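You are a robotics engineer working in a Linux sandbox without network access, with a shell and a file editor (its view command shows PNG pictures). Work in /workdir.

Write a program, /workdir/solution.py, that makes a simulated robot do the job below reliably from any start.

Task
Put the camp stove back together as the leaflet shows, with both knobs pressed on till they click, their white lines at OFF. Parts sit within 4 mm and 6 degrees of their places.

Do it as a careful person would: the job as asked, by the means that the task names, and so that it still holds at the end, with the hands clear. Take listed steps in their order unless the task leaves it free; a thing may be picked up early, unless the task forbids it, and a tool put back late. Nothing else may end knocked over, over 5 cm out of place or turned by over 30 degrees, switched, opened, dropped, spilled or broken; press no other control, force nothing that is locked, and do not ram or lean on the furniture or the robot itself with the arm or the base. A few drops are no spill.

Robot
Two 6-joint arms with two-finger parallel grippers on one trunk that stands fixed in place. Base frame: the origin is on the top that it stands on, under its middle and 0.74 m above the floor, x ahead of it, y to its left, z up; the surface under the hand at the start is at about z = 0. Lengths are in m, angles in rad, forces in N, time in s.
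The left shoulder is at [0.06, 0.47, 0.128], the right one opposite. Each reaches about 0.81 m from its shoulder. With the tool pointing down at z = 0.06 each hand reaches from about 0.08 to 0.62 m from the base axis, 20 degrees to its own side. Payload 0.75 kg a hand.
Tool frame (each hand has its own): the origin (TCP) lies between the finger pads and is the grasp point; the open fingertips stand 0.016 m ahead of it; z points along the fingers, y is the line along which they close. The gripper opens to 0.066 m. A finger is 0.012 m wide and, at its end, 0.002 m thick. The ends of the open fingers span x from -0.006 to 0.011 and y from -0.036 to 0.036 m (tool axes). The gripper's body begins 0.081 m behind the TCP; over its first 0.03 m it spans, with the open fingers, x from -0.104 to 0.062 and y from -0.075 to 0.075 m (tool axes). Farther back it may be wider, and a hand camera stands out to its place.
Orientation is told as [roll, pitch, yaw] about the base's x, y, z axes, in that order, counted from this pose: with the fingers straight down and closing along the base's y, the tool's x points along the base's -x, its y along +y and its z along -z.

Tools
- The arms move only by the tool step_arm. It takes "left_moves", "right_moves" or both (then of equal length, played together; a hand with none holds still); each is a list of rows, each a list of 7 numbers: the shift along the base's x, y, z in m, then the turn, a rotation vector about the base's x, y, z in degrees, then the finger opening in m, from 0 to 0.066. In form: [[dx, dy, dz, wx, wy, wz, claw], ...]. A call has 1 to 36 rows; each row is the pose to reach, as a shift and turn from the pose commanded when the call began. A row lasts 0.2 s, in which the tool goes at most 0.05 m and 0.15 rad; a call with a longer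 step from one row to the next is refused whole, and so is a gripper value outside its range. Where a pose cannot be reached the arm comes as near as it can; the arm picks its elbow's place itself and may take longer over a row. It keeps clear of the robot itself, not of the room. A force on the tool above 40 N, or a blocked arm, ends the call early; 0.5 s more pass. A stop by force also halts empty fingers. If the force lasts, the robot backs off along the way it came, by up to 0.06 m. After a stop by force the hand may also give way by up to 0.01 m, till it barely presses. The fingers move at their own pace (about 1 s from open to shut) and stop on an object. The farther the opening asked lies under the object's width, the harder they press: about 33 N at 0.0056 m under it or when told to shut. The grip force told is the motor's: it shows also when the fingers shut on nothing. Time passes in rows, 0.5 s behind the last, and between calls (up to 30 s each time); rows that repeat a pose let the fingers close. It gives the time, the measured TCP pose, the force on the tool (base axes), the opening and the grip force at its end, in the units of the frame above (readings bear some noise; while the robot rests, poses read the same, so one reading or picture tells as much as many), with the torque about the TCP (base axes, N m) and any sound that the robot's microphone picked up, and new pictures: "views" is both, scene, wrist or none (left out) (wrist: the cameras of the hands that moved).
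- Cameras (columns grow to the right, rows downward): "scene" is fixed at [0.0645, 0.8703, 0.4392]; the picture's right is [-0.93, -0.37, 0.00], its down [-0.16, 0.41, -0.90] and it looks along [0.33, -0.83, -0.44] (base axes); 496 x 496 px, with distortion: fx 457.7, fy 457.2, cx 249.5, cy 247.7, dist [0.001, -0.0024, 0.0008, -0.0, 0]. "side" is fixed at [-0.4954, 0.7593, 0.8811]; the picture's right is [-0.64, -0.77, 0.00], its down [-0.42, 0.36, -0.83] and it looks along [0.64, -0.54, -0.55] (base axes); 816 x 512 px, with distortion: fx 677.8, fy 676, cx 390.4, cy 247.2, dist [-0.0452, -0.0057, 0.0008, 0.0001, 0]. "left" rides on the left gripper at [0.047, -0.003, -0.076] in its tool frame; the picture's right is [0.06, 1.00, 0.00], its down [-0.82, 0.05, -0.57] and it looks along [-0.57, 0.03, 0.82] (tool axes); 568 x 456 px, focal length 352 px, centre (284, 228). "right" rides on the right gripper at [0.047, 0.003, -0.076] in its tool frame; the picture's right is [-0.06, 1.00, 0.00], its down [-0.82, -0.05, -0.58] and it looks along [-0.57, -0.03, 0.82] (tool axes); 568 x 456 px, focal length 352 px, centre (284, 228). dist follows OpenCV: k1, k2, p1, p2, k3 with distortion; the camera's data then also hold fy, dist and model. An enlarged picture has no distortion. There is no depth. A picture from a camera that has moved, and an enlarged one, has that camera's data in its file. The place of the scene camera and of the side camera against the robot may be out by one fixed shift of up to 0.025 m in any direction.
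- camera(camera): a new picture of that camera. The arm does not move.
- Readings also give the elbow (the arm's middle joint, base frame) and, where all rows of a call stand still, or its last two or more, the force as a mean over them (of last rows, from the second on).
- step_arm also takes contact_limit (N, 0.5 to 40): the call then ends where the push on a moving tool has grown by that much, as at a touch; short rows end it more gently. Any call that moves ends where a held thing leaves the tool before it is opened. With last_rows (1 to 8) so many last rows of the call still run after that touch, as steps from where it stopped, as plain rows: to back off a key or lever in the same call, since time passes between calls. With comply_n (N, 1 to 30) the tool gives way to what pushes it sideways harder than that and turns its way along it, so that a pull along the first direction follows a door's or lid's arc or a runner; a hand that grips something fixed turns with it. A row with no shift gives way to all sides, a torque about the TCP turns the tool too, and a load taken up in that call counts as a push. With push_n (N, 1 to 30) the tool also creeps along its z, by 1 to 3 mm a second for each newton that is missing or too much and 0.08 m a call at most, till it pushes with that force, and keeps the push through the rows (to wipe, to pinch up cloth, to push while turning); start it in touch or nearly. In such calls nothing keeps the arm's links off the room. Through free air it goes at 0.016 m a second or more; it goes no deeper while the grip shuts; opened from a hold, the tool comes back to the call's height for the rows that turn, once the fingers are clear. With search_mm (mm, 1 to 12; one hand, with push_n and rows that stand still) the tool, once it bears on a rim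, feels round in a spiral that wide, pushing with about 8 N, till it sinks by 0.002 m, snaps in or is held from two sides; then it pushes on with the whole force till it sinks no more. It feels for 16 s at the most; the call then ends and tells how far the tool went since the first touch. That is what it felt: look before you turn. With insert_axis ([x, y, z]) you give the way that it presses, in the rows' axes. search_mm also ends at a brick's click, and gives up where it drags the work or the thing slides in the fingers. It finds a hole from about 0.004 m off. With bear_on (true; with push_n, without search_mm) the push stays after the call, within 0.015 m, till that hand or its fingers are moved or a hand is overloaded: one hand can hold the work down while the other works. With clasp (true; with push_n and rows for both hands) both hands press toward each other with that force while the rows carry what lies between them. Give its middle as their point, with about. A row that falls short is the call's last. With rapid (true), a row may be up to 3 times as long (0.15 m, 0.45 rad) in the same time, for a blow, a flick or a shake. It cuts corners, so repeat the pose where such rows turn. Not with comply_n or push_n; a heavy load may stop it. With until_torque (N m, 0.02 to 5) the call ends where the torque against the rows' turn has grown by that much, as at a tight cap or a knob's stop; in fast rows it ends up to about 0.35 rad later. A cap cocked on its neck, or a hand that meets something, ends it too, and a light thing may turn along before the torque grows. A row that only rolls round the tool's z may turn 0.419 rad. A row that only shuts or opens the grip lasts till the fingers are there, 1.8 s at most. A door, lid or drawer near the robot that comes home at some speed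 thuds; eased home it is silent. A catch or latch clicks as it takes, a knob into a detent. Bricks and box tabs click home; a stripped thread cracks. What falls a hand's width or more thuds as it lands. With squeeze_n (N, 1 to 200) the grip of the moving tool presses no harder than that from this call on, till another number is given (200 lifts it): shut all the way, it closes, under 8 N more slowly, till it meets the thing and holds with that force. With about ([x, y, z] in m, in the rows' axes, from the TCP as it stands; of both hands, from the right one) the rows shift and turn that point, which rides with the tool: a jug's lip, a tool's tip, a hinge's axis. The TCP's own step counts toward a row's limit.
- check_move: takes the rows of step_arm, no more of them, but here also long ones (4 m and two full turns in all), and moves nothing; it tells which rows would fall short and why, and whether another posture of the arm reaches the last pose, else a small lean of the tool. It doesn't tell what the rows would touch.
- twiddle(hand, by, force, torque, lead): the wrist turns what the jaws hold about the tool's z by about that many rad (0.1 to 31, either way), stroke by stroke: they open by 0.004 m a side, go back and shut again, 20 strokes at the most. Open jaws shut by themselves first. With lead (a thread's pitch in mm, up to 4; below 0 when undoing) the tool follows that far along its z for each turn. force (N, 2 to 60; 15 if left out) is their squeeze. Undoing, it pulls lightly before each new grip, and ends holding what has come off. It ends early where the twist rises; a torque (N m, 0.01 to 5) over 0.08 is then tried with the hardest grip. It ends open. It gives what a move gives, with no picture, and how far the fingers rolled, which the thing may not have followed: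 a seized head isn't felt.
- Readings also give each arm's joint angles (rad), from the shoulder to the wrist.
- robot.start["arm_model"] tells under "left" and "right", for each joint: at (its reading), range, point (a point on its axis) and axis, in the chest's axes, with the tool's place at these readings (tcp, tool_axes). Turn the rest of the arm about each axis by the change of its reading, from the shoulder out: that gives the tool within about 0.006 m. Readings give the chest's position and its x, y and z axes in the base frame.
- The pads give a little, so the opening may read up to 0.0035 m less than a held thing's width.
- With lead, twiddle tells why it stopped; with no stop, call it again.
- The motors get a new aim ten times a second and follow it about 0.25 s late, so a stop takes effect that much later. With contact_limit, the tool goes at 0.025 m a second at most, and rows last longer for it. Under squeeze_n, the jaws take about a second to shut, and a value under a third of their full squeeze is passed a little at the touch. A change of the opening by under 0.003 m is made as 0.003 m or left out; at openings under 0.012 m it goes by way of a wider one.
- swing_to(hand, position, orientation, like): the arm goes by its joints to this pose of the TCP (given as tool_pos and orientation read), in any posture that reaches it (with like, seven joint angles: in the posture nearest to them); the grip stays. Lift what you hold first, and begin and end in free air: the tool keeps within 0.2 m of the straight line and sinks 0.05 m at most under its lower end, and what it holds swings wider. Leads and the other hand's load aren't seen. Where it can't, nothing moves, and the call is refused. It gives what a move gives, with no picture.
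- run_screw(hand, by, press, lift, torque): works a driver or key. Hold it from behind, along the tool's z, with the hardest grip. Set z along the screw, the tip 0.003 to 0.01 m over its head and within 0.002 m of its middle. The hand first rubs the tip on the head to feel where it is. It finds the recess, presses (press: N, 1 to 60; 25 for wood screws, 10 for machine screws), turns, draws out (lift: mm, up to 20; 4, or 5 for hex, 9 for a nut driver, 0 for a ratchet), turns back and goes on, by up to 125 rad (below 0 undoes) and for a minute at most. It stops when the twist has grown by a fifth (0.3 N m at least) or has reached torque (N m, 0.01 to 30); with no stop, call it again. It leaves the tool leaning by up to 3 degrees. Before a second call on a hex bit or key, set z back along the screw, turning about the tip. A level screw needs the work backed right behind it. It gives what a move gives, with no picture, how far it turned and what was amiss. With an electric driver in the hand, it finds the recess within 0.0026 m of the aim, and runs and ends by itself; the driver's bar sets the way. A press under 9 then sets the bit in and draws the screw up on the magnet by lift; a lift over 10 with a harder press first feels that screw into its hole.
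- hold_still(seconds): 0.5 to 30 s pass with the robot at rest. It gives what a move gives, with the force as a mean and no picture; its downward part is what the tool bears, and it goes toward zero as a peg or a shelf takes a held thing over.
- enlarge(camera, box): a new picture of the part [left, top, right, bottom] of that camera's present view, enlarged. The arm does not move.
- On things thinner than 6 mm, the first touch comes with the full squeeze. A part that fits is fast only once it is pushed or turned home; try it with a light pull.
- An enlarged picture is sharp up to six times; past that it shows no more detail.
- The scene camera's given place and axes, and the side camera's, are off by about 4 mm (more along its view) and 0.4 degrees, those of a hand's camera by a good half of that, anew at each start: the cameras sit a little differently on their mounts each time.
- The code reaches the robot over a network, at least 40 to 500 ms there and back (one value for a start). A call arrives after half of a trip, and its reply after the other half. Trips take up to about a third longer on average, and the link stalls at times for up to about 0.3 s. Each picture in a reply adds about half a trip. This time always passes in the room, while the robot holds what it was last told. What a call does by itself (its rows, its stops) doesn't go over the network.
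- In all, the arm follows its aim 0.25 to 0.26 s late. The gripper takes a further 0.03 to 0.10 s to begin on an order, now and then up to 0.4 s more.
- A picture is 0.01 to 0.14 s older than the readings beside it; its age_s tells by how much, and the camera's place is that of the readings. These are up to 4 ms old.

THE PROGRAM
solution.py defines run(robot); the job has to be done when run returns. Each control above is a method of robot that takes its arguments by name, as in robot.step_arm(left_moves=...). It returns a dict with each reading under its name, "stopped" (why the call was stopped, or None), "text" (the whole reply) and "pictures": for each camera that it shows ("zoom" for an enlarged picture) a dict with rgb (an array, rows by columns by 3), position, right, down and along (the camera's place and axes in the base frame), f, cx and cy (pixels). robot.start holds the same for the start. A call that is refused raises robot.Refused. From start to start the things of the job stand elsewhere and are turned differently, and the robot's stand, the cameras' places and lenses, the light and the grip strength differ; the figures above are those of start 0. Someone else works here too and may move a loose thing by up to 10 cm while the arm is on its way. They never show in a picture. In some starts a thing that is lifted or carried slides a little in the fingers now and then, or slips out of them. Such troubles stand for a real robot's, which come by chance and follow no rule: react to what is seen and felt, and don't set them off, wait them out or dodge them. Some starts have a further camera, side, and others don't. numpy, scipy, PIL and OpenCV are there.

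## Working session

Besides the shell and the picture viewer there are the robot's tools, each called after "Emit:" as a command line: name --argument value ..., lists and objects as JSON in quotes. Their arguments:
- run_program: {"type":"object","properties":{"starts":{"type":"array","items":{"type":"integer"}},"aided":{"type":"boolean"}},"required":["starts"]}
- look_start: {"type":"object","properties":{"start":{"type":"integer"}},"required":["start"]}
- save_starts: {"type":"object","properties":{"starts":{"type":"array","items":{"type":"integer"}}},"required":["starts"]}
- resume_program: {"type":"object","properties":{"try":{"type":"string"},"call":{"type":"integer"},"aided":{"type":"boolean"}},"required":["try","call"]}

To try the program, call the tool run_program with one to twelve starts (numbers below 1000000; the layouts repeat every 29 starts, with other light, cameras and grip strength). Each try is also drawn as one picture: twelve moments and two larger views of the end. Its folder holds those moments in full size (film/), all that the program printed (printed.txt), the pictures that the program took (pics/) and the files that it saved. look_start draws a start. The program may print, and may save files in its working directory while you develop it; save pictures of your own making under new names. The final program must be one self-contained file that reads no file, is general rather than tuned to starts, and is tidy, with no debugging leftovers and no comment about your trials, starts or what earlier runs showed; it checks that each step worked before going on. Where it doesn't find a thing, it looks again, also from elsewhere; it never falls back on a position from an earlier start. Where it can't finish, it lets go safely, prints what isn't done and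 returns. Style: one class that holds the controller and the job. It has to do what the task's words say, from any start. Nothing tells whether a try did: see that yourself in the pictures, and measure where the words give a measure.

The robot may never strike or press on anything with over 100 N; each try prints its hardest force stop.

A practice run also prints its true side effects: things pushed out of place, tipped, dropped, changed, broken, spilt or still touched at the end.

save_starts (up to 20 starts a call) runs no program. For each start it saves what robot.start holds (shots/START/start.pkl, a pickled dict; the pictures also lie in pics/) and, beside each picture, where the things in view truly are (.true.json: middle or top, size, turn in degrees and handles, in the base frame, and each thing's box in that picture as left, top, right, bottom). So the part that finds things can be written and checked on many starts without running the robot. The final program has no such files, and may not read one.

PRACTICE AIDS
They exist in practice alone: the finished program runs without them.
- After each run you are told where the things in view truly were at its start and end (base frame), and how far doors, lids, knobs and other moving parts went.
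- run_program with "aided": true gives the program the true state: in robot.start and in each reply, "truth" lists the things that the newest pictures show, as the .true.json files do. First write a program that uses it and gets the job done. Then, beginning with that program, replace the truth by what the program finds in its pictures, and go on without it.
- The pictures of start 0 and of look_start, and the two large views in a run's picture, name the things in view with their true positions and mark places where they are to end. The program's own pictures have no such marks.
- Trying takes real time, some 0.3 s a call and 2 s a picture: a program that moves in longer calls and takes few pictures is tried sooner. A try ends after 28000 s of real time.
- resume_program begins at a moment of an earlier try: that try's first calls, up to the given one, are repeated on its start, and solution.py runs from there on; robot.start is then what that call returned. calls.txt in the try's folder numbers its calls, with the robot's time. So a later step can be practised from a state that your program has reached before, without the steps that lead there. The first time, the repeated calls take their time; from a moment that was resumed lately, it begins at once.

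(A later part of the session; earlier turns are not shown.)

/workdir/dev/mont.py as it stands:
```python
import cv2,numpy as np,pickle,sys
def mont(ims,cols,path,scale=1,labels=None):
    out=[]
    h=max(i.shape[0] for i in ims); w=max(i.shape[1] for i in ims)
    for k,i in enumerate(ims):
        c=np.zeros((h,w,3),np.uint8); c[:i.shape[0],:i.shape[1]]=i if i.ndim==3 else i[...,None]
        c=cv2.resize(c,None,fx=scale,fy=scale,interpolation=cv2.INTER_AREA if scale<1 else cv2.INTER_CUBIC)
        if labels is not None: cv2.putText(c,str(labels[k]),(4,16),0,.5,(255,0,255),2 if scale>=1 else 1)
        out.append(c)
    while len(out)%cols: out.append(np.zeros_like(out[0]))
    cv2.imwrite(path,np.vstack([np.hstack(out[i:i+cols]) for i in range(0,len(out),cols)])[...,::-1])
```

```bash
cd /workdir && cat src/p1.py src/p2.py
```

```text
"""Puts a two-burner camp stove back together, step by step as its leaflet shows.

Each arm serves the burner on its own side. Things are located by fitting their edges in the hand
cameras' pictures, and the same pictures of the stove calibrate each arm's joints as the job goes on.
"""
from types import SimpleNamespace as Rec

import cv2
import numpy as np
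from numpy.linalg import inv, norm
from scipy.optimize import least_squares
from scipy.spatial import ConvexHull
from scipy.spatial.transform import Rotation

MM, DEG = 0.001, np.pi / 180


# ---------------------------------------------------------------- poses

def pose(rot=None, pos=(0, 0, 0)):
    T = np.eye(4)
    if rot is not None:
        T[:3, :3] = rot
    T[:3, 3] = pos
    return T


def turn(vector):
    return cv2.Rodrigues(np.asarray(vector, float))[0]


def turn_vector(rot):
    return Rotation.from_matrix(rot).as_rotvec()


def shift(x=0.0, y=0.0, z=0.0):
    return pose(None, (x, y, z))


def spin(x=0.0, y=0.0, z=0.0):
    return pose(turn((x, y, z)))


def apply(T, points):
    return np.asarray(points) @ T[:3, :3].T + T[:3, 3]


def unit(v):
    return v / np.maximum(norm(v, axis=-1, keepdims=True), 1e-12)


def nudge(T, x):
    """T moved by x: a turn about its own origin and a shift, both in its own axes."""
    return T @ pose(turn(x[:3]), x[3:])


def gap(A, B):
    """The x for which nudge(A, x) is B."""
    D = inv(A) @ B
    return np.r_[turn_vector(D[:3, :3]), D[:3, 3]]


def slopes(T, moved, count):
    """How a pose moved(x) departs from T, in the terms of nudge, with each of count small numbers x."""
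    return np.array([gap(T, moved(x)) for x in 1e-5 * np.eye(count)]).T / 1e-5


def tilt(T):
    return np.arccos(np.clip(T[2, 2], -1, 1))


def heading(T):
    return np.arctan2(T[1, 0] - T[0, 1], T[0, 0] + T[1, 1])


DOWN = spin(y=np.pi)


# ---------------------------------------------------------------- solids

def lathe(profile, at=(0, 0), cue=None, inner=True):
    """A solid of revolution about z from its (radius, height) outline in mm.

    cue tells what sets its outline off from the background; with inner, its other edges show as well."""
    profile, at = np.array(profile, float) * MM, np.array([*at, 0.0]) * MM
    around = np.linspace(0, 2 * np.pi, 20, endpoint=False)
    corners = np.array([(r * np.cos(a), r * np.sin(a), z) for r, z in profile for a in around]) + at
    return Rec(profile=profile, at=at, corners=corners, cue=cue, inner=inner)


def hull(corners, cue=None, inner=True):
    """A convex solid from its corners in mm."""
    h = ConvexHull(np.array(corners, float) * MM)
    creases = [np.intersect1d(h.simplices[i], h.simplices[j]) for i, row in enumerate(h.neighbors) for j in row
               if i < j and h.equations[i, :3] @ h.equations[j, :3] < 0.99]
    return Rec(profile=None, corners=h.points, planes=np.unique(h.equations.round(9), axis=0),
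               creases=h.points[np.array(creases)], cue=cue, inner=inner)


def block(xs, ys, zs, cue=None, inner=True):
    return hull([(x, y, z) for x in xs for y in ys for z in zs], cue, inner)


def first_hit(shape, eye, rays):
    """How far along each unit ray from eye a list of solids begins (inf where it is missed)."""
    near = np.full(len(rays), np.inf)
    rays = np.where(abs(rays) < 1e-9, 1e-9, rays)
    for s in shape:
        if s.profile is None:
            rate = s.planes[:, :3] @ rays.T + 1e-12
            t = -(s.planes[:, :3] @ eye + s.planes[:, 3])[:, None] / rate
            enter, leave = np.where(rate < 0, t, -np.inf).max(0), np.where(rate > 0, t, np.inf).min(0)
            near = np.where((enter < leave) & (enter > 0), np.minimum(near, enter), near)
            continue
        o = eye - s.at
        r, z = s.profile.T[..., None]
        mid = np.array([0, 0, (z.min() + z.max()) / 2]) - o
        k = np.flatnonzero(mid @ mid - (rays @ mid) ** 2 < r.max() ** 2 + np.ptp(z) ** 2 / 4)
        d, dr = rays[k], r[1:] - r[:-1]
        t0, t1 = (z[:-1] - o[2]) / d[:, 2], (z[1:] - z[:-1]) / d[:, 2]
        dd, od = (d[:, :2] ** 2).sum(1), d[:, :2] @ o[:2]
        qa = dd * t1 ** 2 - dr ** 2
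        qb = t1 * (od + t0 * dd) - r[:-1] * dr
        qc = o[:2] @ o[:2] + 2 * t0 * od + t0 ** 2 * dd - r[:-1] ** 2
        with np.errstate(invalid='ignore', divide='ignore'):
            root = np.sqrt(qb ** 2 - qa * qc)
            for u in ((-qb - root) / qa, (-qb + root) / qa):
                t = t0 + u * t1
                near[k] = np.minimum(near[k], np.where((u >= 0) & (u <= 1) & (t > 0), t, np.inf).min(0))
    return near


def segment(a, b, step):
    """Points and tangents along a straight edge."""
    n = max(1, int(norm(b - a) / step))
    return np.c_[a + (np.arange(n)[:, None] + 0.5) / n * (b - a), np.tile(unit(b - a), (n, 1))]


def sharp_edges(s, step):
    """Points and tangents along the sharp edges of a solid."""
    known = vars(s).setdefault('edges', {})
    if step not in known:
        if s.profile is None:
            known[step] = np.vstack([segment(a, b, step) for a, b in s.creases])
        else:
            known[step] = np.array([(*(s.at + (r * np.cos(a), r * np.sin(a), z)), -np.sin(a), np.cos(a), 0)
                                    for r, z in np.unique(s.profile[s.profile[:, 0] > 0], axis=0)
                                    for a in np.arange(0, 2 * np.pi, min(step / r, 0.4))])
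    return known[step]


def flanks(s, eye, step):
    """Points and tangents along the lines where a round solid curves out of sight from eye."""
    lines = []
    if s.profile is not None:
        o = eye - s.at
        for (r0, z0), (r1, z1) in zip(s.profile[:-1], s.profile[1:]):
            if abs(z1 - z0) < 2 * MM:
                continue
            c = (r0 + (r1 - r0) * (o[2] - z0) / (z1 - z0)) / max(norm(o[:2]), 1e-9)
            for a in np.arctan2(o[1], o[0]) + np.arccos(c) * np.array([-1, 1]) if abs(c) < 1 else ():
                way = np.array([np.cos(a), np.sin(a), 0])
                lines.append(segment(s.at + r0 * way + (0, 0, z0), s.at + r1 * way + (0, 0, z1), step))
    return lines


def visible_edges(pic, shape, T, step):
    """The edge points that show in a picture of a shape whose pose in the camera's frame is T."""
    eye = inv(T)[:3, 3]
    lines = [(i, line) for i, s in enumerate(shape) if s.cue for line in [sharp_edges(s, step), *flanks(s, eye, step)]]
    edges = np.vstack([line for _, line in lines])
    owner = np.concatenate([np.full(len(line), i) for i, line in lines])
    free = unhidden(pic, apply(T, edges[:, :3]))
    P, tangent, owner = edges[free, :3], edges[free, 3:], owner[free]
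    across = unit(np.cross(P - eye, tangent))
    beside = np.vstack([P + 0.05 * MM * across, P - 0.05 * MM * across]) - eye
    a, b = first_hit(shape, eye, unit(beside)).reshape(2, -1) - norm(P - eye, axis=1)
    outline = np.maximum(a, b) > 1.5 * MM
    k = (abs(np.minimum(a, b)) < 1.2 * MM) & (outline | np.array([s.inner for s in shape])[owner])
    across *= np.where(a > b, 1, -1)[:, None]
    return Rec(P=P[k], tangent=tangent[k], across=across[k], outline=outline[k], owner=owner[k])


# ---------------------------------------------------------------- fitting shapes to pictures

def project(pic, points):
    """Pixels of points given in the camera's frame."""
    return points[..., :2] / np.maximum(points[..., 2:], 1e-3) * pic.f + pic.centre


def on_level(pic, cam, pixels, height):
    """Where the lines of sight through pixels meet a level plane."""
    rays = np.c_[(pixels - pic.centre) / pic.f, np.ones(len(pixels))] @ cam[:3, :3].T
    return cam[:3, 3] + rays * (height - cam[2, 3]) / np.minimum(rays[:, 2:], -0.05)


def unhidden(pic, points):
    """Which of the points, given in the camera's frame, fall on a usable part of the picture."""
    u, v = np.clip(project(pic, points), 0, np.array(pic.hidden.shape[::-1]) - 1).round().astype(int).T
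    return (pic.hidden[v, u] == 0) & (points[:, 2] > 0.02)


def covered(pic, things, margin=3):
    """The picture with the outlines of things, each a shape and its camera-frame pose, marked as hidden."""
    mask = np.zeros_like(pic.hidden)
    for shape, T in things:
        for s in shape:
            points = apply(T, s.corners)
            points = points[points[:, 2] > 5 * MM]
            if len(points) > 2:
                cv2.fillConvexPoly(mask, cv2.convexHull(project(pic, points).round().astype(np.int32)), 1)
    return Rec(**{**vars(pic), 'hidden': pic.hidden | cv2.dilate(mask, np.ones((2 * margin + 1,) * 2))})


CUES = {'dark': (-1 / 3, -1 / 3, -1 / 3), 'brass': (0.6, 0.6, -1.2), 'red': (1, -0.5, -0.5),
        'green': (-1.4, 0.6, 0), 'white': (0, 0.5, 0.5)}


def match_edges(pic, shape, T, reach, step):
    """For each visible edge point of a shape, the best edge in the picture within reach pixels, with a weight."""
    e = visible_edges(pic, shape, T, step)
    if not len(e.P):
        return None
    uv = project(pic, apply(T, e.P))
    along = unit(project(pic, apply(T, e.P + 1e-4 * e.tangent)) - uv)
    e.normal = np.c_[along[:, 1], -along[:, 0]]
    e.normal *= np.sign(((project(pic, apply(T, e.P + 1e-4 * e.across)) - uv) * e.normal).sum(1))[:, None]
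    s = np.arange(-reach - 1.5, reach + 1.6, 0.5)
    grid = uv[:, None] + s[:, None] * e.normal[:, None]
    strip = sum(cv2.remap(pic.smooth, (grid + k * along[:, None]).astype(np.float32), None, cv2.INTER_LINEAR,
                          borderMode=cv2.BORDER_REPLICATE) for k in (-1, 0, 1)) / 3
    fall = strip[:, :-4] - strip[:, 4:]
    strength = np.sqrt(np.einsum('ijk,ijk->ij', fall, fall) / 3)
    cues = np.array([solid.cue or '' for solid in shape])[e.owner]
    for cue in CUES.keys() & set(cues):
        k = e.outline & (cues == cue)
        strength[k] = fall[k] @ np.array(CUES[cue], np.float32)
    strength /= strip.mean((1, 2))[:, None] + 15
    a, b, c, s = strength[:, :-2], strength[:, 1:-1], strength[:, 2:], s[3:-3]
    merit = np.where((b >= a) & (b > c) & (b > 0), np.sqrt(abs(b)) * np.exp(-0.5 * (s / reach) ** 2), 0)
    best = np.arange(len(b)), merit.argmax(1)
    a, b, c, found = a[best], b[best], c[best], merit[best] > 0
    e.weight = np.clip((b - 0.02) / 0.12, 0, 1) * found
    e.target = uv + (found * (s[best[1]] + 0.25 * (a - c) / np.minimum(a - 2 * b + c, -1e-6)))[:, None] * e.normal
    return e


def fit_shape(views, shape, T, doubt, reaches=(10, 6, 3, 2), expected=None, step=1.5 * MM):
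    """Refines the pose T of a shape on the edges in views, a list of (picture, camera pose).

    doubt is the covariance of the expected pose (T, if none is given), in the terms of nudge. The result tells
    which share of the shape's outline (support) and how many edge points in all (count) were found again."""
    expected, trust = T if expected is None else expected, inv(doubt)
    fit = Rec(T=T, doubt=doubt, support=0.0, count=0.0, total=0, edges=[])
    for reach in reaches:
        found = [(pic, inv(cam), match_edges(pic, shape, inv(cam) @ fit.T, reach, step)) for pic, cam in views]
        fit.edges = [entry for entry in found if entry[2]]
        if not fit.edges:
            return fit
        for scale in (reach / 2, reach / 3, max(reach / 5, 0.5)):
            H, g = trust, -trust @ gap(expected, fit.T)
            for pic, world, e in fit.edges:
                C = world @ fit.T
                Q = apply(C, e.P)
                e.error = ((e.target - project(pic, Q)) * e.normal).sum(1)
                pull = np.c_[e.normal, -(e.normal * Q[:, :2]).sum(1) / Q[:, 2]] * (pic.f / Q[:, 2:]) @ C[:3, :3]
                J = np.c_[np.cross(e.P, pull), pull]
                w = e.weight / (1 + (e.error / scale) ** 2) ** 2
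                H, g = H + J.T @ (J * w[:, None]), g + J.T @ (w * e.error)
            fit.T = nudge(fit.T, np.linalg.solve(H, g))
    good = np.concatenate([e.weight * (abs(e.error) < 1.0) for _, _, e in fit.edges])
    outline = np.concatenate([e.outline for _, _, e in fit.edges])
    fit.doubt, fit.count, fit.total = inv(H), good.sum(), len(good)
    fit.support = good[outline].sum() / max(outline.sum(), 1)
    return fit


def spread(turns, shifts):
    """A covariance for nudge from standard deviations in degrees and mm."""
    return np.diag(np.r_[np.ones(3) * turns * DEG, np.ones(3) * shifts * MM] ** 2)


# ---------------------------------------------------------------- the stove, its parts and the hand (sizes in mm)

PLATE_HEIGHT, BOARD_HEIGHT = 60 * MM, 8 * MM
BURNER, SPINDLE, SLOT, LEG = (25, 98), (-98, 98), (16.7, 194), 66
SIDES = (1, -1)
CORNERS = [(i, j) for i in SIDES for j in SIDES]

SOCKETS = [lathe([(5.2, 0), (5.2, 4), (6.8, 5.7), (8.4, 5.7), (8.4, 0)],
                 (BURNER[0] + i * LEG, s * BURNER[1] + j * LEG), 'dark', False) for s in SIDES for i, j in CORNERS]
JETS = [lathe([(0, 22), (4.8, 22), (6, 19), (6, 10)], (BURNER[0], s * BURNER[1]), 'brass', False) for s in SIDES]
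SPINDLES = [lathe([(0, 12), (3.2, 12), (4, 10.5), (4, 0)], (SPINDLE[0], s * SPINDLE[1]), 'brass', False) for s in SIDES]
BOSSES = [lathe([(6, 10), (14.5, 10), (16, 6), (16, 0)], (BURNER[0], s * BURNER[1]), 'any', False) for s in SIDES]
POSTS = [block((SLOT[0] + i * 74, SLOT[0] + i * 88.4), (j * SLOT[1] - 5.2, j * SLOT[1] + 5.2), (0, 35), 'any', False)
         for i, j in CORNERS]
STOVE = SOCKETS + JETS + SPINDLES + BOSSES + POSTS

DRIP_RING = [lathe([(17, 0), (17, 1.9), (55.4, 4.6), (58.3, 18), (60, 18), (56.6, 3), (17, 0)], cue='any')]
BASE = [lathe([(6.7, 0), (6.7, 10.1), (8, 12.6), (18.7, 12.6), (18.7, 18), (19.7, 19), (24, 19), (24, 0), (6.7, 0)],
              cue='any')]
FLAME_RING = [lathe([(13.9, 0), (13.7, 16), (14.7, 17), (26.4, 17), (27, 16.2), (27, 6.2), (17, 6), (17, 0), (13.9, 0)],
                    cue='brass')]
DISC = [lathe([(0, 15), (26.5, 15), (28.5, 12.65), (28.5, 6.15), (12, 6), (12, 0), (0, 0)], cue='dark')]
SUPPORT = ([lathe([(0, 58), (3.75, 58), (3.75, 3), (2, 0), (0, 0)], (i * LEG, j * LEG), 'dark', False) for i, j in CORNERS]
           + [block((-LEG, LEG), (y - 2.9, y + 2.9), z, 'dark', False)
              for y, z in ((-LEG, (45.5, 58)), (LEG, (45.5, 58)), (0, (55.4, 68)))]
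           + [block((x - 2.9, x + 2.9), (-LEG, LEG), z, 'dark', False)
              for x, z in ((-LEG, (45.5, 58)), (LEG, (45.5, 58)), (0, (55.4, 68)))])
KNOB = [lathe([(0, 13), (17.9, 13), (17.9, 0), (0, 0)], cue='red'),
        hull([(i * x, j * y, z) for i, j in CORNERS for x, y, z in ((16.7, 5.6, 12), (16.7, 5.6, 22), (14.7, 3.6, 25))],
             'red', False),
        block((1.75, 16), (-1.75, 1.75), (24.8, 25.2), 'any')]
SHIELD = [hull([(i * (73 + 12 * np.cos(a)), j * 1.5, 47.5 + k * (35.5 + 12 * np.sin(a)))
                for i, j in CORNERS for k in SIDES for a in np.linspace(0, np.pi / 2, 5)], 'green', False)]

PAD = np.array([3, 0, 13]) * MM  # where the fingertips bear on what they hold
BLADE = [(8, 0, 16), (-1.7, 0, 16), (8, 2.5, 16), (-1.7, 2.5, 16),
         (21.6, 6.7, -50), (-25.7, 6.7, -50), (24.6, 20.7, -50), (-25.7, 20.7, -50)]


def fingers(opening):
    """The two blades and their two roots in the tool's frame."""
    half = opening / MM / 2
    return ([hull([(x, s * (half + y), z) for x, y, z in BLADE], 'dark', False) for s in SIDES]
            + [block((-25.7, 26), (s * (half + 4.5), s * (half + 42)), (-68, -45)) for s in SIDES])


def hand(opening):
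    """The fingers, the gripper's body, its bracket, its camera and the wrist."""
    return fingers(opening) + [block((-30, 30), (-75, 75), (-111, -60)), block((-104, -30), (-25, 25), (-160, -95)),
                               block((30, 62), (-22, 22), (-90, -66)), block((-30, 30), (-30, 30), (-220, -111))]


# What stands round the work, in the stove's frame: the walls, the stove's body and the leaflet.
WALLS = [block((380, 900), (-900, 900), (-100, 900)), block((-900, 900), (-900, -605), (-100, 900))]
FIXTURES = WALLS + [block((-130, 130), (-210, 210), (-60, 0)), block((160, 290), (-215, 215), (-60, 210))]
FOOT = [hull([(r * np.cos(a), r * np.sin(a), z) for a in np.arange(12) * np.pi / 6 for z in (-20, top)])
        for r, top in ((118, 75), (95, 130), (75, 200))]


def cloud(shape):
    return np.vstack([np.vstack([s.corners, sharp_edges(s, 8 * MM)[:, :3]]) if s.profile is None else s.corners for s in shape])


def distance(shape, points):
    """About how far the nearest of the points lies outside a shape of convex solids (below 0: inside)."""
    return min((s.planes[:, :3] @ points.T + s.planes[:, 3:]).max(0).min() for s in shape) if len(points) else np.inf


# ---------------------------------------------------------------- kinematics

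JOINTS = [0, 1, 3, 4, 5, 6]
WAIST_LIMIT = 1.37  # beyond this the arm meets the trunk


def chain(arm, q):
    """The tool's pose at the joint angles q, with each joint's axis and a point on it."""
    rot, pos, axes, points = np.eye(3), np.zeros(3), [], []
    for axis, point, angle in zip(arm.axes, arm.points, q - arm.zero):
        axes.append(rot @ axis)
        points.append(rot @ point + pos)
        rot = rot @ turn(axis * angle)
        pos = points[-1] - rot @ point
    return pose(rot, pos) @ arm.home, np.array(axes), np.array(points)


def joints_for(arm, T, q):
    """The joint angles next to q at which the tool reads as T; None if there are none."""
    for _ in range(30):
        now, axes, points = chain(arm, q)
        error = np.r_[T[:3, 3] - now[:3, 3], cv2.Rodrigues(T[:3, :3] @ now[:3, :3].T)[0].ravel()]
        if abs(error).max() < 2e-5:
            return q
        J = np.c_[np.cross(axes, now[:3, 3] - points), axes].T
        move = np.linalg.solve(J.T @ J + 1e-5 * np.eye(6), J.T @ error)
        q = q + move * min(1, 0.6 / abs(move).max())
    return None


# What is estimated for each arm: 6 joint offsets, sag of shoulder and elbow, tilt and height of the stand,
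# turn and shift of the hand, and the stove's x, y and heading.
STATE_DOUBT = np.r_[np.array([1.2, 1.2, 1.2, 3, 3, 3]) * DEG, 0.02, 0.02, 0.1 * DEG, 0.1 * DEG, 4 * MM,
                    [0.3 * DEG] * 3, [0.7 * MM] * 3, 0.1, 0.1, 5 * DEG]
STATE_DRIFT = np.r_[[0.01 * DEG] * 6, [0] * 5, [0.02 * DEG] * 3, [0.05 * MM] * 3, 0.05 * MM, 0.05 * MM, 0.01 * DEG]
HAND, PLACE = slice(11, 17), slice(17, 20)


def joint_errors(arm, q, x):
    T, _, points = chain(arm, q)
    return x[:6] + np.r_[0, x[6:8] * (norm(T[:2, 3] - points[1:3, :2], axis=1) - 0.35), 0, 0, 0]


def stand(x):
    return pose(turn((x[8], x[9], 0)), (0, 0, x[10]))


def true_tool(arm, q, state=None):
    """Where the tool really is when the joints read q."""
    x = arm.state if state is None else state
    return nudge(stand(x) @ chain(arm, q + joint_errors(arm, q, x))[0], x[HAND])


def stretch(arm, T):
    """How far the wrist is from the shoulder with the tool at T."""
    return norm(T[:3, 3] - arm.hand_length * T[:3, 2] - arm.points[1])


def elbow_corner(arm, T):
    """The far corner of the upper arm with the tool at T."""
    reach = T[:3, 3] - arm.hand_length * T[:3, 2] - arm.points[1]
    angle = np.arctan2(reach[2], norm(reach[:2])) + np.arccos(min(norm(reach) / arm.length, 1)) + 11.3 * DEG
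    return arm.points[1] + 0.3 * np.r_[np.cos(angle) * unit(reach[:2]), np.sin(angle)]


def aim(arm, T, q=None):
    """The joint readings that really put the tool at T, elbow up; None if the arm can't get there."""
    if stretch(arm, T) > arm.length - 2 * MM:
        return None
    if q is None:
        wrist = T[:2, 3] - arm.hand_length * T[:2, 2] - arm.points[0, :2]
        swing = np.angle((wrist @ (1, 1j)) / ((arm.points[4, :2] - arm.points[0, :2]) @ (1, 1j)))
        q = np.array([arm.zero[0] + swing * arm.axes[0, 2], 0, 1.4, 0, 1.6, 0])
        q[5] = heading(inv(chain(arm, q)[0]) @ T) * np.sign(arm.axes[5] @ arm.home[:3, 2])
    q = joints_for(arm, inv(stand(arm.state)) @ T @ inv(nudge(np.eye(4), arm.state[HAND])), q)
    if q is None:
        return None
    q = q - joint_errors(arm, q, arm.state)
    return q if ((q > arm.limits[0] + 0.06) & (q < arm.limits[1] - 0.06)).all() else None


def stove_pose(state):
    x, y, angle = state[PLACE]
    return shift(x, y, PLATE_HEIGHT) @ spin(z=angle)


def dark_spots(pic):
    """Pixels of the small dark things in a picture."""
    grey = pic.smooth.max(2)
    around = cv2.morphologyEx(grey, cv2.MORPH_CLOSE, np.ones((35, 35)))
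    _, _, boxes, _ = cv2.connectedComponentsWithStats(((grey < 0.6 * around) & (pic.hidden == 0)).astype(np.uint8))
    return np.array([(x + w / 2, y + h / 2) for x, y, w, h, area in boxes[1:]
                     if 40 < area < 2000 and 0.5 < w / h < 2 and area > 0.35 * w * h]).reshape(-1, 2)


def stove_guesses(pic, cam):
    """Camera-frame poses of the stove at which its sockets fall on dark spots of the picture, the best first."""
    pixels = dark_spots(pic)
    sockets = np.array([s.at + (0, 0, 4 * MM) for s in SOCKETS])
    spots, marks = on_level(pic, cam, pixels, PLATE_HEIGHT)[:, :2] @ (1, 1j), sockets[:, :2] @ (1, 1j)
    matches = {}
    for a, b in zip(*np.triu_indices(len(spots), 1)):
        for i, j in zip(*np.nonzero(1 - np.eye(len(marks)))):
            scale = (spots[b] - spots[a]) / (marks[j] - marks[i])
            if abs(scale - 1) < 0.25:
                miss = abs((spots[a] + scale * (marks - marks[i]))[:, None] - spots)
                pairs = tuple((k, miss[k].argmin()) for k in np.flatnonzero(miss.min(1) < 12 * MM))
                if len(pairs) > 2:
                    origin = spots[a] - scale * marks[i]
                    matches[pairs] = shift(origin.real, origin.imag, PLATE_HEIGHT) @ spin(z=np.angle(scale))
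    guesses = []
    for pairs in sorted(matches, key=len, reverse=True)[:8]:
        k, m = np.array(pairs).T
        start = inv(cam) @ matches[pairs]
        errors = lambda x: np.r_[(project(pic, apply(nudge(start, x), sockets[k])) - pixels[m]).ravel(),
                                 x[:3] / (4 * DEG), x[3:] / (20 * MM)]
        guesses.append(nudge(start, least_squares(errors, np.zeros(6), loss='soft_l1', x_scale=0.01).x))
    return guesses
```

```bash
cd /workdir && cat src/p3.py && cat dev/dbg.py && cat dev/off.py
```

```text
# ---------------------------------------------------------------- searching pictures for the parts

GRID, CELLS, RIM = 2 * MM, 340, 56


def circle(radius, height, weight, count=24):
    """Probes (x, y, z, weight) round a circle; a weight of None asks for an edge that runs along it."""
    return [(radius * np.cos(a), radius * np.sin(a), height, (weight or np.exp(-2j * a)) / count)
            for a in np.linspace(0, 2 * np.pi, count, endpoint=False)]


def even(points, weight):
    return [(*p, weight / len(points)) for p in points]


def trait(name, rgb):
    """How much each pixel of a view from above has a colour; for 'edge', its edge as a vector of twice the angle."""
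    r, g, b = np.moveaxis(rgb, 2, 0) + 8
    if name == 'edge':
        dx, dy = (cv2.Sobel(np.log(rgb + 8), cv2.CV_32F, *axis) / 8 for axis in ((1, 0), (0, 1)))
        dx, dy = (dx ** 2 - dy ** 2).mean(2), 2 * (dx * dy).mean(2)
        size = np.hypot(dx, dy) + 0.025 ** 2
        return cv2.GaussianBlur(dx / size, (0, 0), 0.6) + 1j * cv2.GaussianBlur(dy / size, (0, 0), 0.6)
    if name == 'dark':
        return np.clip(2.2 - 2.6 * g / cv2.morphologyEx(g, cv2.MORPH_CLOSE, np.ones((41, 41))), 0, 1)
    if name == 'red':
        return np.clip(r / np.maximum(g, b) - 1.7, 0, 1)
    if name == 'yellow':
        return np.clip(2 * (np.minimum(r, g) / b - 1.35), 0, 1)
    return np.clip(2 * (g / r - 1.45), 0, 1)


def view_from_above(views, name, corner, height):
    """A trait of the pictures, laid out on a level grid; each place is taken from the nearest pictures of it."""
    size = CELLS + 2 * RIM
    cells = np.array([[GRID, 0, corner[0]], [0, GRID, corner[1]], [0, 0, height], [0, 0, 1]])
    v, u = np.mgrid[:size, :size].astype(np.float32)
    total, weights = 0, 1e-9
    for pic, cam in views:
        H = np.array([[pic.f, 0, pic.centre[0]], [0, pic.f, pic.centre[1]], [0, 0, 1]]) @ inv(cam)[:3] @ cells
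        image, seen = (cv2.warpPerspective(source, H, (size, size), flags=cv2.WARP_INVERSE_MAP | cv2.INTER_LINEAR)
                       for source in (pic.smooth, 1 - pic.hidden))
        x, y, z = ((cam[:3, 3] - cells[:3, 2]) / GRID).astype(np.float32)
        weight = cv2.erode(seen, np.ones((3, 3))) * (H[2, 0] * u + H[2, 1] * v + H[2, 2] > 0.03)
        weight = weight * (z ** 2 / ((u - x) ** 2 + (v - y) ** 2 + z ** 2)) ** 6
        total, weights = total + weight * trait(name, image), weights + weight
    return total / weights


def part_guesses(views, part, middle, level, allowed):
    """Upright poses near middle at which a part on that level would look most like what the pictures show."""
    corner = middle - (CELLS / 2 + RIM) * GRID
    places = corner + GRID * (np.mgrid[:CELLS, :CELLS][::-1].transpose(1, 2, 0) + RIM)
    guesses = []
    for name, probes in part.traits.items():
        layers = {z: view_from_above(views, name, corner, level + z * MM) for z in {probe[2] for probe in probes}}
        scores = np.zeros((len(part.headings), CELLS, CELLS), np.float32)
        for score, angle in zip(scores, part.headings):
            for x, y, z, weight in probes:
                at = (x + 1j * y) * np.exp(1j * angle) * MM / GRID
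                u, v = round(at.real) + RIM, round(at.imag) + RIM
                score += (weight * layers[z][v:v + CELLS, u:u + CELLS]).real
        best = scores.max(0) * allowed(places)
        for _ in range(3):
            v, u = np.unravel_index(best.argmax(), best.shape)
            if best[v, u] > 0.15:
                guesses.append(shift(*places[v, u], level) @ spin(z=part.headings[scores[:, v, u].argmax()]))
            best[norm(places - places[v, u], axis=2) < 0.03] = 0
    return guesses


def colours(views, T, points):
    """The colours that the pictures show at points (mm) of a thing at T."""
    found = [np.zeros((0, 3))]
    for pic, cam in views:
        Q = apply(inv(cam) @ T, np.array(points)[:, :3].real * MM)
        u, v = project(pic, Q[unhidden(pic, Q)]).round().astype(int).T
        found.append(pic.smooth[v, u] + 8)
    return np.vstack(found)


def white_line(views, T):
    """The angle about a knob's own axis at which its white line shows."""
    def whiteness(angle):
        r, g, b = colours(views, T @ spin(z=angle), [(x, 0, 25) for x in (5, 8, 11, 14)]).T
        return (np.minimum(g, b) * (r > 0.95 * g)).sum() / max(len(r), 3)
    return max(np.arange(0, 360, 6) * DEG, key=whiteness)


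def grip(point, width, opening, about=0, cost=0):
    """A way to hold a part from above at a point: what the fingers close on there and what they come with (mm)."""
    hold = lambda lean: (shift(*np.multiply(point, MM)) @ spin(z=about * DEG) @ DOWN @ spin(y=lean)
                         @ shift(*-PAD) @ shift(z=-4 * MM * np.sin(abs(lean))))
    return Rec(hold=hold, width=width * MM, opening=opening * MM, cost=cost)


def kind(name, shape, place, seat, entry, grips, turns, traits, headings=(0,), leans=False, hover=0):
    """A kind of part.

    place is where it belongs on the left half of the stove, seat how high, and entry how far above that it first
    meets something (mm). turns is the number of headings at which it looks the same. traits tells how it is
    recognised; with leans it may lie tilted."""
    points = cloud(shape)
    return Rec(name=name, shape=shape, place=place, seat=seat * MM, entry=entry * MM, hover=max(hover, entry + 30) * MM,
               grips=grips, turns=np.arange(turns) * 2 * np.pi / turns, traits=traits, headings=np.array(headings) * DEG,
               leans=leans, points=points, height=points[:, 2].max(), bulk=[block(*np.c_[points.min(0), points.max(0)] / MM)])


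LENGTHS = (-60, -45, -30, -15, 15, 30, 45, 60)
PARTS = [
    kind('drip ring', DRIP_RING, BURNER, seat=0, entry=10, turns=24,
         grips=[grip((0, s * 57.8, 11), 4.5, 22) for s in SIDES],
         traits={'edge': circle(59.5, 18, None, 48) + circle(17, 2, None)}),
    kind('burner base', BASE, BURNER, seat=10, entry=12, turns=24, leans=True,
         grips=[grip((0, 0, 11), 48, 66)],
         traits={'edge': circle(23.6, 19, None) + circle(18.5, 19, None) + circle(7, 13, None, 12)}),
    kind('flame ring', FLAME_RING, BURNER, seat=23, entry=6, turns=24, leans=True,
         grips=[grip((0, 0, 12), 54, 66)],
         traits={'yellow': circle(20, 17, 1) + circle(36, 17, -1), 'edge': circle(26.6, 17, None) + circle(14, 17, None)}),
    kind('burner disc', DISC, BURNER, seat=34, entry=6, turns=24, leans=True,
         grips=[grip((0, 0, 11), 57, 66)],
         traits={'dark': circle(22, 13, 0.6) + circle(8, 13, 0.4, 8) + circle(36, 13, -1)}),
    kind('pan support', SUPPORT, BURNER, seat=0, entry=6, turns=4, headings=range(-45, 45, 5),
         grips=[grip((14, 0, 60), 5.8, 28)], hover=62,
         traits={'dark': even([p for a in LENGTHS for b, z in ((-LEG, 54), (0, 63), (LEG, 54)) for p in ((a, b, z), (b, a, z))], 1)
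                 + even([p for a in (-33, 33) for b in (-80, -52, -14, 14, 52, 80) for p in ((a, b, 54), (b, a, 54))], -1)}),
    kind('knob', KNOB, SPINDLE, seat=0, entry=12, turns=1, leans=True,
         grips=[grip((0, 0, 17), 11.2, 28, a) for a in (0, 180)] + [grip((0, 0, 8), 35.8, 52, a, 1.5) for a in range(0, 360, 30)],
         traits={'red': circle(13, 13, 0.7, 12) + circle(5, 13, 0.3, 6) + circle(30, 13, -1)}),
    kind('wind shield', SHIELD, SLOT, seat=0, entry=35, turns=2, headings=range(0, 180, 6),
         grips=[grip((0, 0, 77), 3, 28)],
         traits={'green': even([(x, 0, z) for x in (-76, -50, -25, 0, 25, 50, 76) for z in (40, 84)], 1)
                 + even([(x, 0, 106) for x in (-70, -35, 0, 35, 70)] + [(x, 0, z) for x in (-95, 95) for z in (40, 84)], -1)}),
]


def merit(fit):
    """From 0 to 1, how well a fitted shape explains the pictures."""
    return min(fit.count / (fit.total + 25), fit.support + 0.1)


def fit_part(views, part, T):
    """Fits a part that stands at about T, upright or leaning on something."""
    doubt = spread(10, 6) if part.leans else spread((1.5, 1.5, 4), 6)
    starts = [T]
    if part.leans:
        top = T @ shift(z=part.height)
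        level = shift(*top[:3, 3]) @ spin(z=heading(T))
        starts += [level @ spin(*angle * np.array([np.cos(a), np.sin(a)])) @ shift(z=-part.height)
                   for angle, a in [(0, 0)] + [(20 * DEG, k * np.pi / 3) for k in range(6)]]
    if part.shape is KNOB:
        starts = [T @ spin(z=white_line(views, T)) for T in starts]
    fits = [fit_shape(views, part.shape, T, doubt, (9, 5, 3), step=2.5 * MM) for T in starts]
    best = max(fits, key=lambda fit: merit(fit) - 0.1 * tilt(fit.T) * part.leans)
    return fit_shape(views, part.shape, best.T, doubt, (3, 2))


# ======== development only ========
import pickle as _pk, time as _tm, traceback as _tb
np.set_printoptions(suppress=True, linewidth=200, precision=1)
_out = []
_print = print
def _say(*a): _out.append(' '.join(map(str, a)))
def print(*a): _say('PRINT', *a); _print(*a)
def _g(x): return 'rot%s pos%s' % (np.round(x[:3] / DEG, 1), np.round(x[3:] / MM, 1))
class _Logged:
    def __init__(s, robot):
        s._r, s.start, s.Refused, s.log = robot, robot.start, robot.Refused, []
        s._add('start', {}, robot.start)
    def _add(s, name, k, r):
        r = dict(r)
        if 'pictures' in r:
            r['pictures'] = {c: {**p, 'rgb': cv2.imencode('.png', p['rgb'], [cv2.IMWRITE_PNG_COMPRESSION, 1])[1]} for c, p in r['pictures'].items()}
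        s.log.append((name, k, r))
    def __getattr__(s, name):
        def call(**k):
            try: r = getattr(s._r, name)(**k)
            except s.Refused as e:
                s.log.append((name, k, {'refused': str(e)})); _say('REFUSED', name, e); raise
            s._add(name, k, r)
            odd = {a: b for a, b in r.items() if a not in s.start and not any(w in a for w in ('allow a turn', 'mean', 'hardest press', 'stops so far'))}
            if name != 'check_move' and (odd or r.get('stopped')): _say('   #%d' % (len(s.log) - 1), name, r.get('stopped'), odd)
            return r
        return call
def _trace(name, show):
    f = getattr(StoveAssembly, name, None)
    if f is None: return
    def g(self, *a, **k):
        try: r = f(self, *a, **k)
        except Setback as e:
            _say('#%d' % (len(self.robot.log) - 1), name, 'SETBACK', e); raise
        try: text = show(self, r, *a, **k)
        except Exception as e: text = 'trace failed %r' % e
        if text: _say('#%d t%.0f' % (len(self.robot.log) - 1, self.reply['time_s']), name, text)
        return r
    setattr(StoveAssembly, name, g)
_fits = []
_fs = fit_shape
def fit_shape(*a, **k):
    f = _fs(*a, **k); _fits.append(f); del _fits[:-12]; return f
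def _p(T): return '%s tilt %.0f head %.0f' % (np.round(T[:3, 3] / MM, 1), tilt(T) / DEG, heading(T) / DEG)
StoveAssembly.note = lambda s, t, x, *a: _say('#%d' % (len(s.robot.log) - 1), t, _g(x), *[round(float(b), 2) for b in a])
_trace('find_stove', lambda s, r, arm, pic: '' if r else '%s failed' % arm.name)
_trace('calibrate', lambda s, r: '%s' % [(a.sightings, a.state[PLACE] * 1000) for a in s.arms])
_trace('search', lambda s, r, arm, part, *a, **k: '%s %s %s' % (arm.name, part.name, r and _p(arm.loose[part.name].T)))
_trace('refit', lambda s, r, arm, item, *a: 'm%.2f %s' % (merit(_fits[-1]), _p(item.T)))
_trace('plan', lambda s, r, arm, item: '%s %s w%.0f lean %.0f pick %.0f place %.0f' % (arm.name, item.part.name, r.style.width / MM, np.arcsin(r.hold[2, 0]) / DEG, heading(item.T @ spin(z=r.pick) @ r.hold @ DOWN) / DEG, heading(spin(z=r.place) @ r.hold @ DOWN) / DEG))
_trace('measure_held', lambda s, r, arm, w: '%s m%.2f w%.1f %s off %s' % (r, merit(_fits[-1]), arm.width / MM, _g(gap(DOWN, arm.held.T)), _g(gap(s.seat(arm, arm.held.part) @ spin(z=arm.held.turn), s.tool(arm) @ arm.held.T))))
_trace('sight_stove', lambda s, r, arm, pic: '' if r or _fits[-1].total < 25 else '%s no: n %.0f/%d' % (arm.name, _fits[-1].count, _fits[-1].total))
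_trace('approach', lambda s, r, *a, **k: 'short %.1f aside %.1f' % (r[0] / MM, r[1] / MM))
_trace('insert', lambda s, r, *a: '' if r else 'FAILED')
for _n in ('pick', 'place', 'locate', 'put_back', 'let_go', 'park', 'survey'): _trace(_n, lambda *a, **k: '')
_trace('install', lambda s, r, arm, part: 'DONE %s %s' % (arm.name, part.name))
def _job(robot): StoveAssembly(robot).run()
def run(robot):
    robot = _Logged(robot)
    try: _job(robot)
    except Exception: _print(_tb.format_exc()); _say(_tb.format_exc())
    finally:
        _pk.dump(robot.log, open('log.pkl', 'wb')); open('trace.txt', 'w').write('\n'.join(_out) + '\n')
import sys,pickle,time,glob,json,os
sys.path.insert(0,'/workdir/dev')
from mont import mont
from truth import truth
src=''.join(open(f).read() for f in sorted(glob.glob('/workdir/src/p*.py')))
exec(compile(src,'solution_all','exec'),globals())
open('/tmp/solution_all.py','w').write(src)
import linecache; linecache.cache['solution_all']=(len(src),None,src.splitlines(True),'solution_all')
np.set_printoptions(suppress=True,linewidth=220,precision=2)
def draw(pic,fit,im=None,gamma=.8):
    if im is None: im=(255*(np.clip(pic.smooth,0,255)/255)**gamma).astype(np.uint8)
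    for p,w,e in fit.edges:
        if p.smooth is not pic.smooth: continue
        for (u,v),wt,er in zip(project(p,apply(w@fit.T,e.P)).round().astype(int),e.weight,e.error):
            if 0<=u<im.shape[1] and 0<=v<im.shape[0]: im[v,u]=(0,255,0) if wt>.3 and abs(er)<1 else (255,0,255)
    return im
KIND={'steel drip ring':'drip ring','grey burner base':'burner base','brass flame ring':'flame ring','black burner disc':'burner disc','black pan support':'pan support','red gas knob':'knob','green wind shield':'wind shield'}
def survey_data(s):
    L=pickle.load(open(f'/workdir/runs/008_start{s}/log.pkl','rb'))
    S=StoveAssembly(Rec(start=L[0][1])); tr=truth(s%29); st=[t for t in tr if 'camp stove' in t['name']][0]
    out=[]
    for arm in S.arms:
        S.reply=L[0][1]; S.locate_camera(arm); pics=[]
        for tag,r in L:
            S.reply=r; S.read(arm); pics.append(S.picture(arm))
        ok=S.find_stove(arm,pics[1]); oks=[S.sight_stove(arm,pics[k]) for k in(0,2,5)]
        W=stove_pose(arm.state)@shift(-st['centre'][0]-.002,-st['centre'][1],-.06)
        parts={KIND[t['name']]:Rec(c=apply(W,t['centre']),t=t) for t in tr if t['name'] in KIND and (t['centre'][1]-st['centre'][1])*arm.side>0}
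        out.append((S,arm,pics,parts,[ok]+oks))
    return out
STARTS=[2,4,5,6,7,9,13,15,18,22,25,28]
def load(run):
    L=pickle.load(open(f'/workdir/runs/{run}/log.pkl','rb'))
    return L
def dec(r):
    r=dict(r)
    if 'pictures' in r: r['pictures']={c:{**p,'rgb':cv2.imdecode(p['rgb'],1)} for c,p in r['pictures'].items()}
    return r
class Replay:
    class Refused(Exception): pass
    def __init__(s,L): s.L=L; s.i=0; s.start=dec(L[0][2])
    def __getattr__(s,name):
        def call(**k):
            s.i+=1
            if s.i>=len(s.L) or s.L[s.i][0]!=name: raise StopIteration(s.i)
            if 'refused' in s.L[s.i][2]: raise s.Refused(s.L[s.i][2]['refused'])
            return dec(s.L[s.i][2])
        return call
def replay(run,hooks={},own=True):
    """hooks: method name -> f(S,i,orig,*args)"""
    if own:
        text=open(f'/workdir/runs/{run}/solution.py').read().split('# ======== development only')[0]; G={}; exec(compile(text,run,'exec'),G)
    else: G={}; exec(compile(src,'solution_all','exec'),G)
    G['print']=lambda *a,**k:None
    R=Replay(load(run)); C=G['StoveAssembly']
    for n,h in hooks.items():
        def mk(f,h): return lambda S,*a,**k: h(S,R.i,lambda:f(S,*a,**k),*a,**k)
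        setattr(C,n,mk(getattr(C,n),h))
    S=C(R)
    try: S.run()
    except StopIteration as e: print('replay ended at',e)
    return S
```

```bash
cd /workdir && sed -n 288,382p src/p4.py; ls runs; cat dev/t/sh.py; cat dev/t/plan.py; cat dev/fits.py
```

```text
        S = J @ P @ J.T + J[:, HAND] @ spread(0.06, 0.2) @ J[:, HAND].T
        fit = measure(T, S)
        if fit:
            gain = P @ J.T @ inv(S)
            arm.state, arm.doubt = arm.state + gain @ gap(T, fit.T), P - gain @ (S - fit.doubt) @ gain.T
        return fit

    def sight_stove(self, arm, pic):
        """Refines the calibration on what the picture shows of the stove; tells whether it showed as expected."""
        things = [(part.shape, self.seat(owner, part, arm)) for owner in self.arms for part in owner.placed.values()]
        things += [(owner.held.part.shape, self.shared(arm, owner) @ self.tool(owner) @ owner.held.T)
                   for owner in self.arms if owner.held]
        view = covered(pic, [(shape, inv(self.camera(arm, pic)) @ T) for shape, T in things]), np.eye(4)

        def measure(T, doubt):
            fit = fit_shape([view], STOVE, T, doubt, (10, 6, 3, 2, 2))
            return fit if fit.count > 0.4 * fit.total + 5 else None
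        return bool(self.learn(arm, pic, measure))

    def shared(self, arm, owner):
        """Takes poses by the calibration of owner to those by that of arm, by way of the stove."""
        return stove_pose(arm.state) @ inv(stove_pose(owner.state))

    def find_stove(self, arm, pic):
        """Looks for the stove anywhere in the picture and calibrates on it."""
        views, cam = [(pic, np.eye(4))], self.camera(arm, pic)
        fits = [fit_shape(views, STOVE, T, spread(2, 8), (10, 6, 3, 2)) for T in stove_guesses(pic, cam)]
        best = max(fits, key=lambda fit: fit.count * fit.support, default=None)
        if not best or best.support < 0.45 or best.count < 100:
            return False
        place = (cam @ best.T)[:2, 3]
        if not arm.sightings or norm(place - arm.state[PLACE][:2]) > 0.05:
            arm.doubt[PLACE], arm.doubt[:, PLACE] = 0, 0
            arm.doubt[PLACE, PLACE] = np.diag(STATE_DOUBT[PLACE] ** 2)
            arm.state[PLACE], arm.sightings = (*place, 0), 0
        self.learn(arm, pic, lambda T, doubt: fit_shape(views, STOVE, best.T, doubt, (3, 2), T))
        arm.sightings += 1
        return True

    def calibrate(self):
        """Finds the stove, and learns from several views of it where each hand really is."""
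        unsure = [arm for arm in self.arms if not self.locate_camera(arm)]
        for number, view in enumerate(STOVE_LOOKOUTS, 1):
            self.travel(*[(arm, self.lookout(arm, *view)) for arm in self.arms])
            for arm, pic in zip(self.arms, self.look(*self.arms)):
                if any(arm is one for one in unsure) and self.locate_camera(arm):
                    unsure = [one for one in unsure if one is not arm]
                if not self.find_stove(arm, pic) and arm.sightings:
                    arm.sightings += self.sight_stove(arm, pic)
            if number >= 3 and all(arm.sightings >= 3 for arm in self.arms):
                return
        if not all(arm.sightings for arm in self.arms):
            raise Setback('the stove was not found')

    # ------------------------------------------------------------ seeing the parts

    def nearest(self, views, part, T):
        """The two views that show most of a part at T."""
        def shown(view):
            Q = apply(inv(view[1]) @ T, part.points)
            return unhidden(view[0], Q).mean() ** 2 / norm(Q.mean(0))
        return sorted(views, key=shown, reverse=True)[:2]

    def search(self, arm, part, pictures, levels=(6 * MM,)):
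        """Looks for a part in the pictures, on the arm's half of the work; notes it and tells whether it was seen."""
        stove = inv(stove_pose(arm.state))

        def allowed(places, level):
            x, y = np.moveaxis(places @ stove[:2, :2].T + stove[:2, 3], -1, 0)
            over_stove = (abs(x) < 0.135) & (abs(y) < 0.215)
            reach = norm(places - arm.points[0, :2], axis=-1)
            return ((over_stove == (level > 0.05)) & (y * arm.side > -0.05) & (abs(y) < 0.65) & (x < 0.37)
                    & ((x < 0.135) | (abs(y) > 0.215)) & (reach > 0.1) & (reach < 0.66))

        views, fits = self.views(arm, pictures), []
        middle = arm.points[0, :2] + (0.27, -0.13 * arm.side)
        for group in [views] + [[view] for view in views if len(views) > 1]:
            for level in levels:
                for T in part_guesses(group, part, middle, level, lambda places: allowed(places, level)):
                    fits.append(fit_part(self.nearest(group, part, T), part, T))
                    if merit(fits[-1]) > 0.62:
                        break
            best = max(fits, key=merit, default=None)
            if best and merit(best) > 0.5:
                arm.loose[part.name] = Rec(part=part, T=best.T, pictures=[pic for pic, _ in self.nearest(views, part, best.T)])
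                return True
        return False

    def survey(self):
        """Looks over the table on both sides and notes where the parts lie."""
        pictures = []
        for view in TABLE_LOOKOUTS:
            self.travel(*[(arm, self.lookout(arm, *view)) for arm in self.arms])
            pictures.append(self.look(*self.arms))
        for arm, own in zip(self.arms, zip(*pictures)):
002_start1
004_start0
005_start0
006_start0
006_start1
007_start0
008_start13
008_start15
008_start18
008_start2
008_start22
008_start25
008_start28
008_start4
008_start5
008_start6
008_start7
008_start9
009_start0
009_start2
009_start4
009_start7
010_start0
011_start0
011_start1
012_start0
013_start20
014_start20
015_start20
016_start0
016_start2
016_start4
016_start7
exec(open('/workdir/dev/off.py').read())
D=[]
def hook(S,i,f,arm,watchers):
    v=f()
    if len(v)>1:
        D.append(dict(i=S.robot.i,side=arm.side,views=[({**vars(p),'smooth':p.smooth.astype(np.float16)},c) for p,c in v],tool=S.tool(arm),held=arm.held and arm.held.T.copy(),seat=stove_pose(arm.state)@shift(SLOT[0]*MM,arm.side*SLOT[1]*MM)))
    return v
replay(sys.argv[1],{'stove_views':hook})
pickle.dump(D,open('/tmp/sh_%s.pkl'%sys.argv[1],'wb'))
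exec(open('/workdir/dev/off.py').read())
for s in [int(a) for a in sys.argv[1:]] or STARTS:
    for S,arm,pics,parts,oks in survey_data(s):
        o=[]; t=time.time()
        for part in PARTS:
            if S.search(arm,part,pics[2:]): it=arm.loose[part.name]; d=(apply(it.T,[0,0,part.height/2])-parts[part.name].c)*1000; o.append('%.0f,%.0f,%.0f t%d/%d'%(*d,tilt(it.T)/DEG,parts[part.name].t['tilt']))
            else: o.append(None)
        print(s,arm.name[0],''.join('-+'[k] for k in oks),' | '.join(map(str,o)),round(time.time()-t,1)); o=[]; t=time.time()
        for part in PARTS:
            if part.name not in arm.loose: continue
            it=arm.loose[part.name]
            try: r=S.plan(arm,it); o.append('w%.0f %.0f %.0f %.0f'%(r.style.width/MM,np.arcsin(r.hold[2,0]) / DEG, heading(it.T @ spin(z=r.pick) @ r.hold @ DOWN) / DEG, heading(spin(z=r.place) @ r.hold @ DOWN) / DEG))
            except Setback as e: o.append(str(e))
            arm.loose.pop(part.name,0); arm.placed[part.name]=part
        for a in S.arms: a.placed={}
        print('        ',' | '.join(o),round(time.time()-t,1))
"""fits.py RUN CALL [CALL...]: overlays of the last fits made on the pictures of those calls"""
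exec(open('/workdir/dev/off.py').read())
run=sys.argv[1]; want=[int(a) for a in sys.argv[2:] if a.isdigit()]; scale=float(os.environ.get('SC',1.0)); own='new' not in sys.argv
text=open(f'/workdir/runs/{run}/solution.py').read().split('# ======== development only')[0] if own else src
G={}; exec(compile(text,run,'exec'),G); G['print']=lambda *a,**k:None
R=Replay(load(run)); R.L=R.L[:max(want)+1]; F={}
fs=G['fit_shape']
def spy(views,shape,*a,**k):
    f=fs(views,shape,*a,**k)
    if R.i in want:
        name='stove' if shape is G['STOVE'] else 'part'
        if (R.i,name) not in F or name=='stove' or G['merit'](f)>G['merit'](F[R.i,name][-1]) or len(a)>2 and a[2]==(3,2): F.setdefault((R.i,name),[]).append(f)
    return f
G['fit_shape']=spy
S=G['StoveAssembly'](R)
try: S.run()
except StopIteration: pass
ims=[];lab=[]
for i in want:
    for c,p in dec(R.L[i][2]).get('pictures',{}).items():
        sm=cv2.GaussianBlur(p['rgb'].astype(np.float32),(0,0),.7); im=(255*(p['rgb']/255)**.75).astype(np.uint8); l=f'{i} {c}'
        for name in ('stove','part'):
            for f in F.get((i,name),[])[::-1]:
                P=[q for q,_,_ in f.edges if np.array_equal(q.smooth,sm)]
                if P: draw(P[0],f,im); l+=' %s %.2f'%(name,G['merit'](f)); break
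        ims.append(im); lab.append(l)
mont(ims,min(len(ims),int(1750/(568*scale))),'/tmp/a.png',scale,lab)
print([a.state[PLACE]*1000 for a in S.arms])
pickle.dump((S.arms[0].state,S.arms[1].state),open('/tmp/st.pkl','wb'))
```

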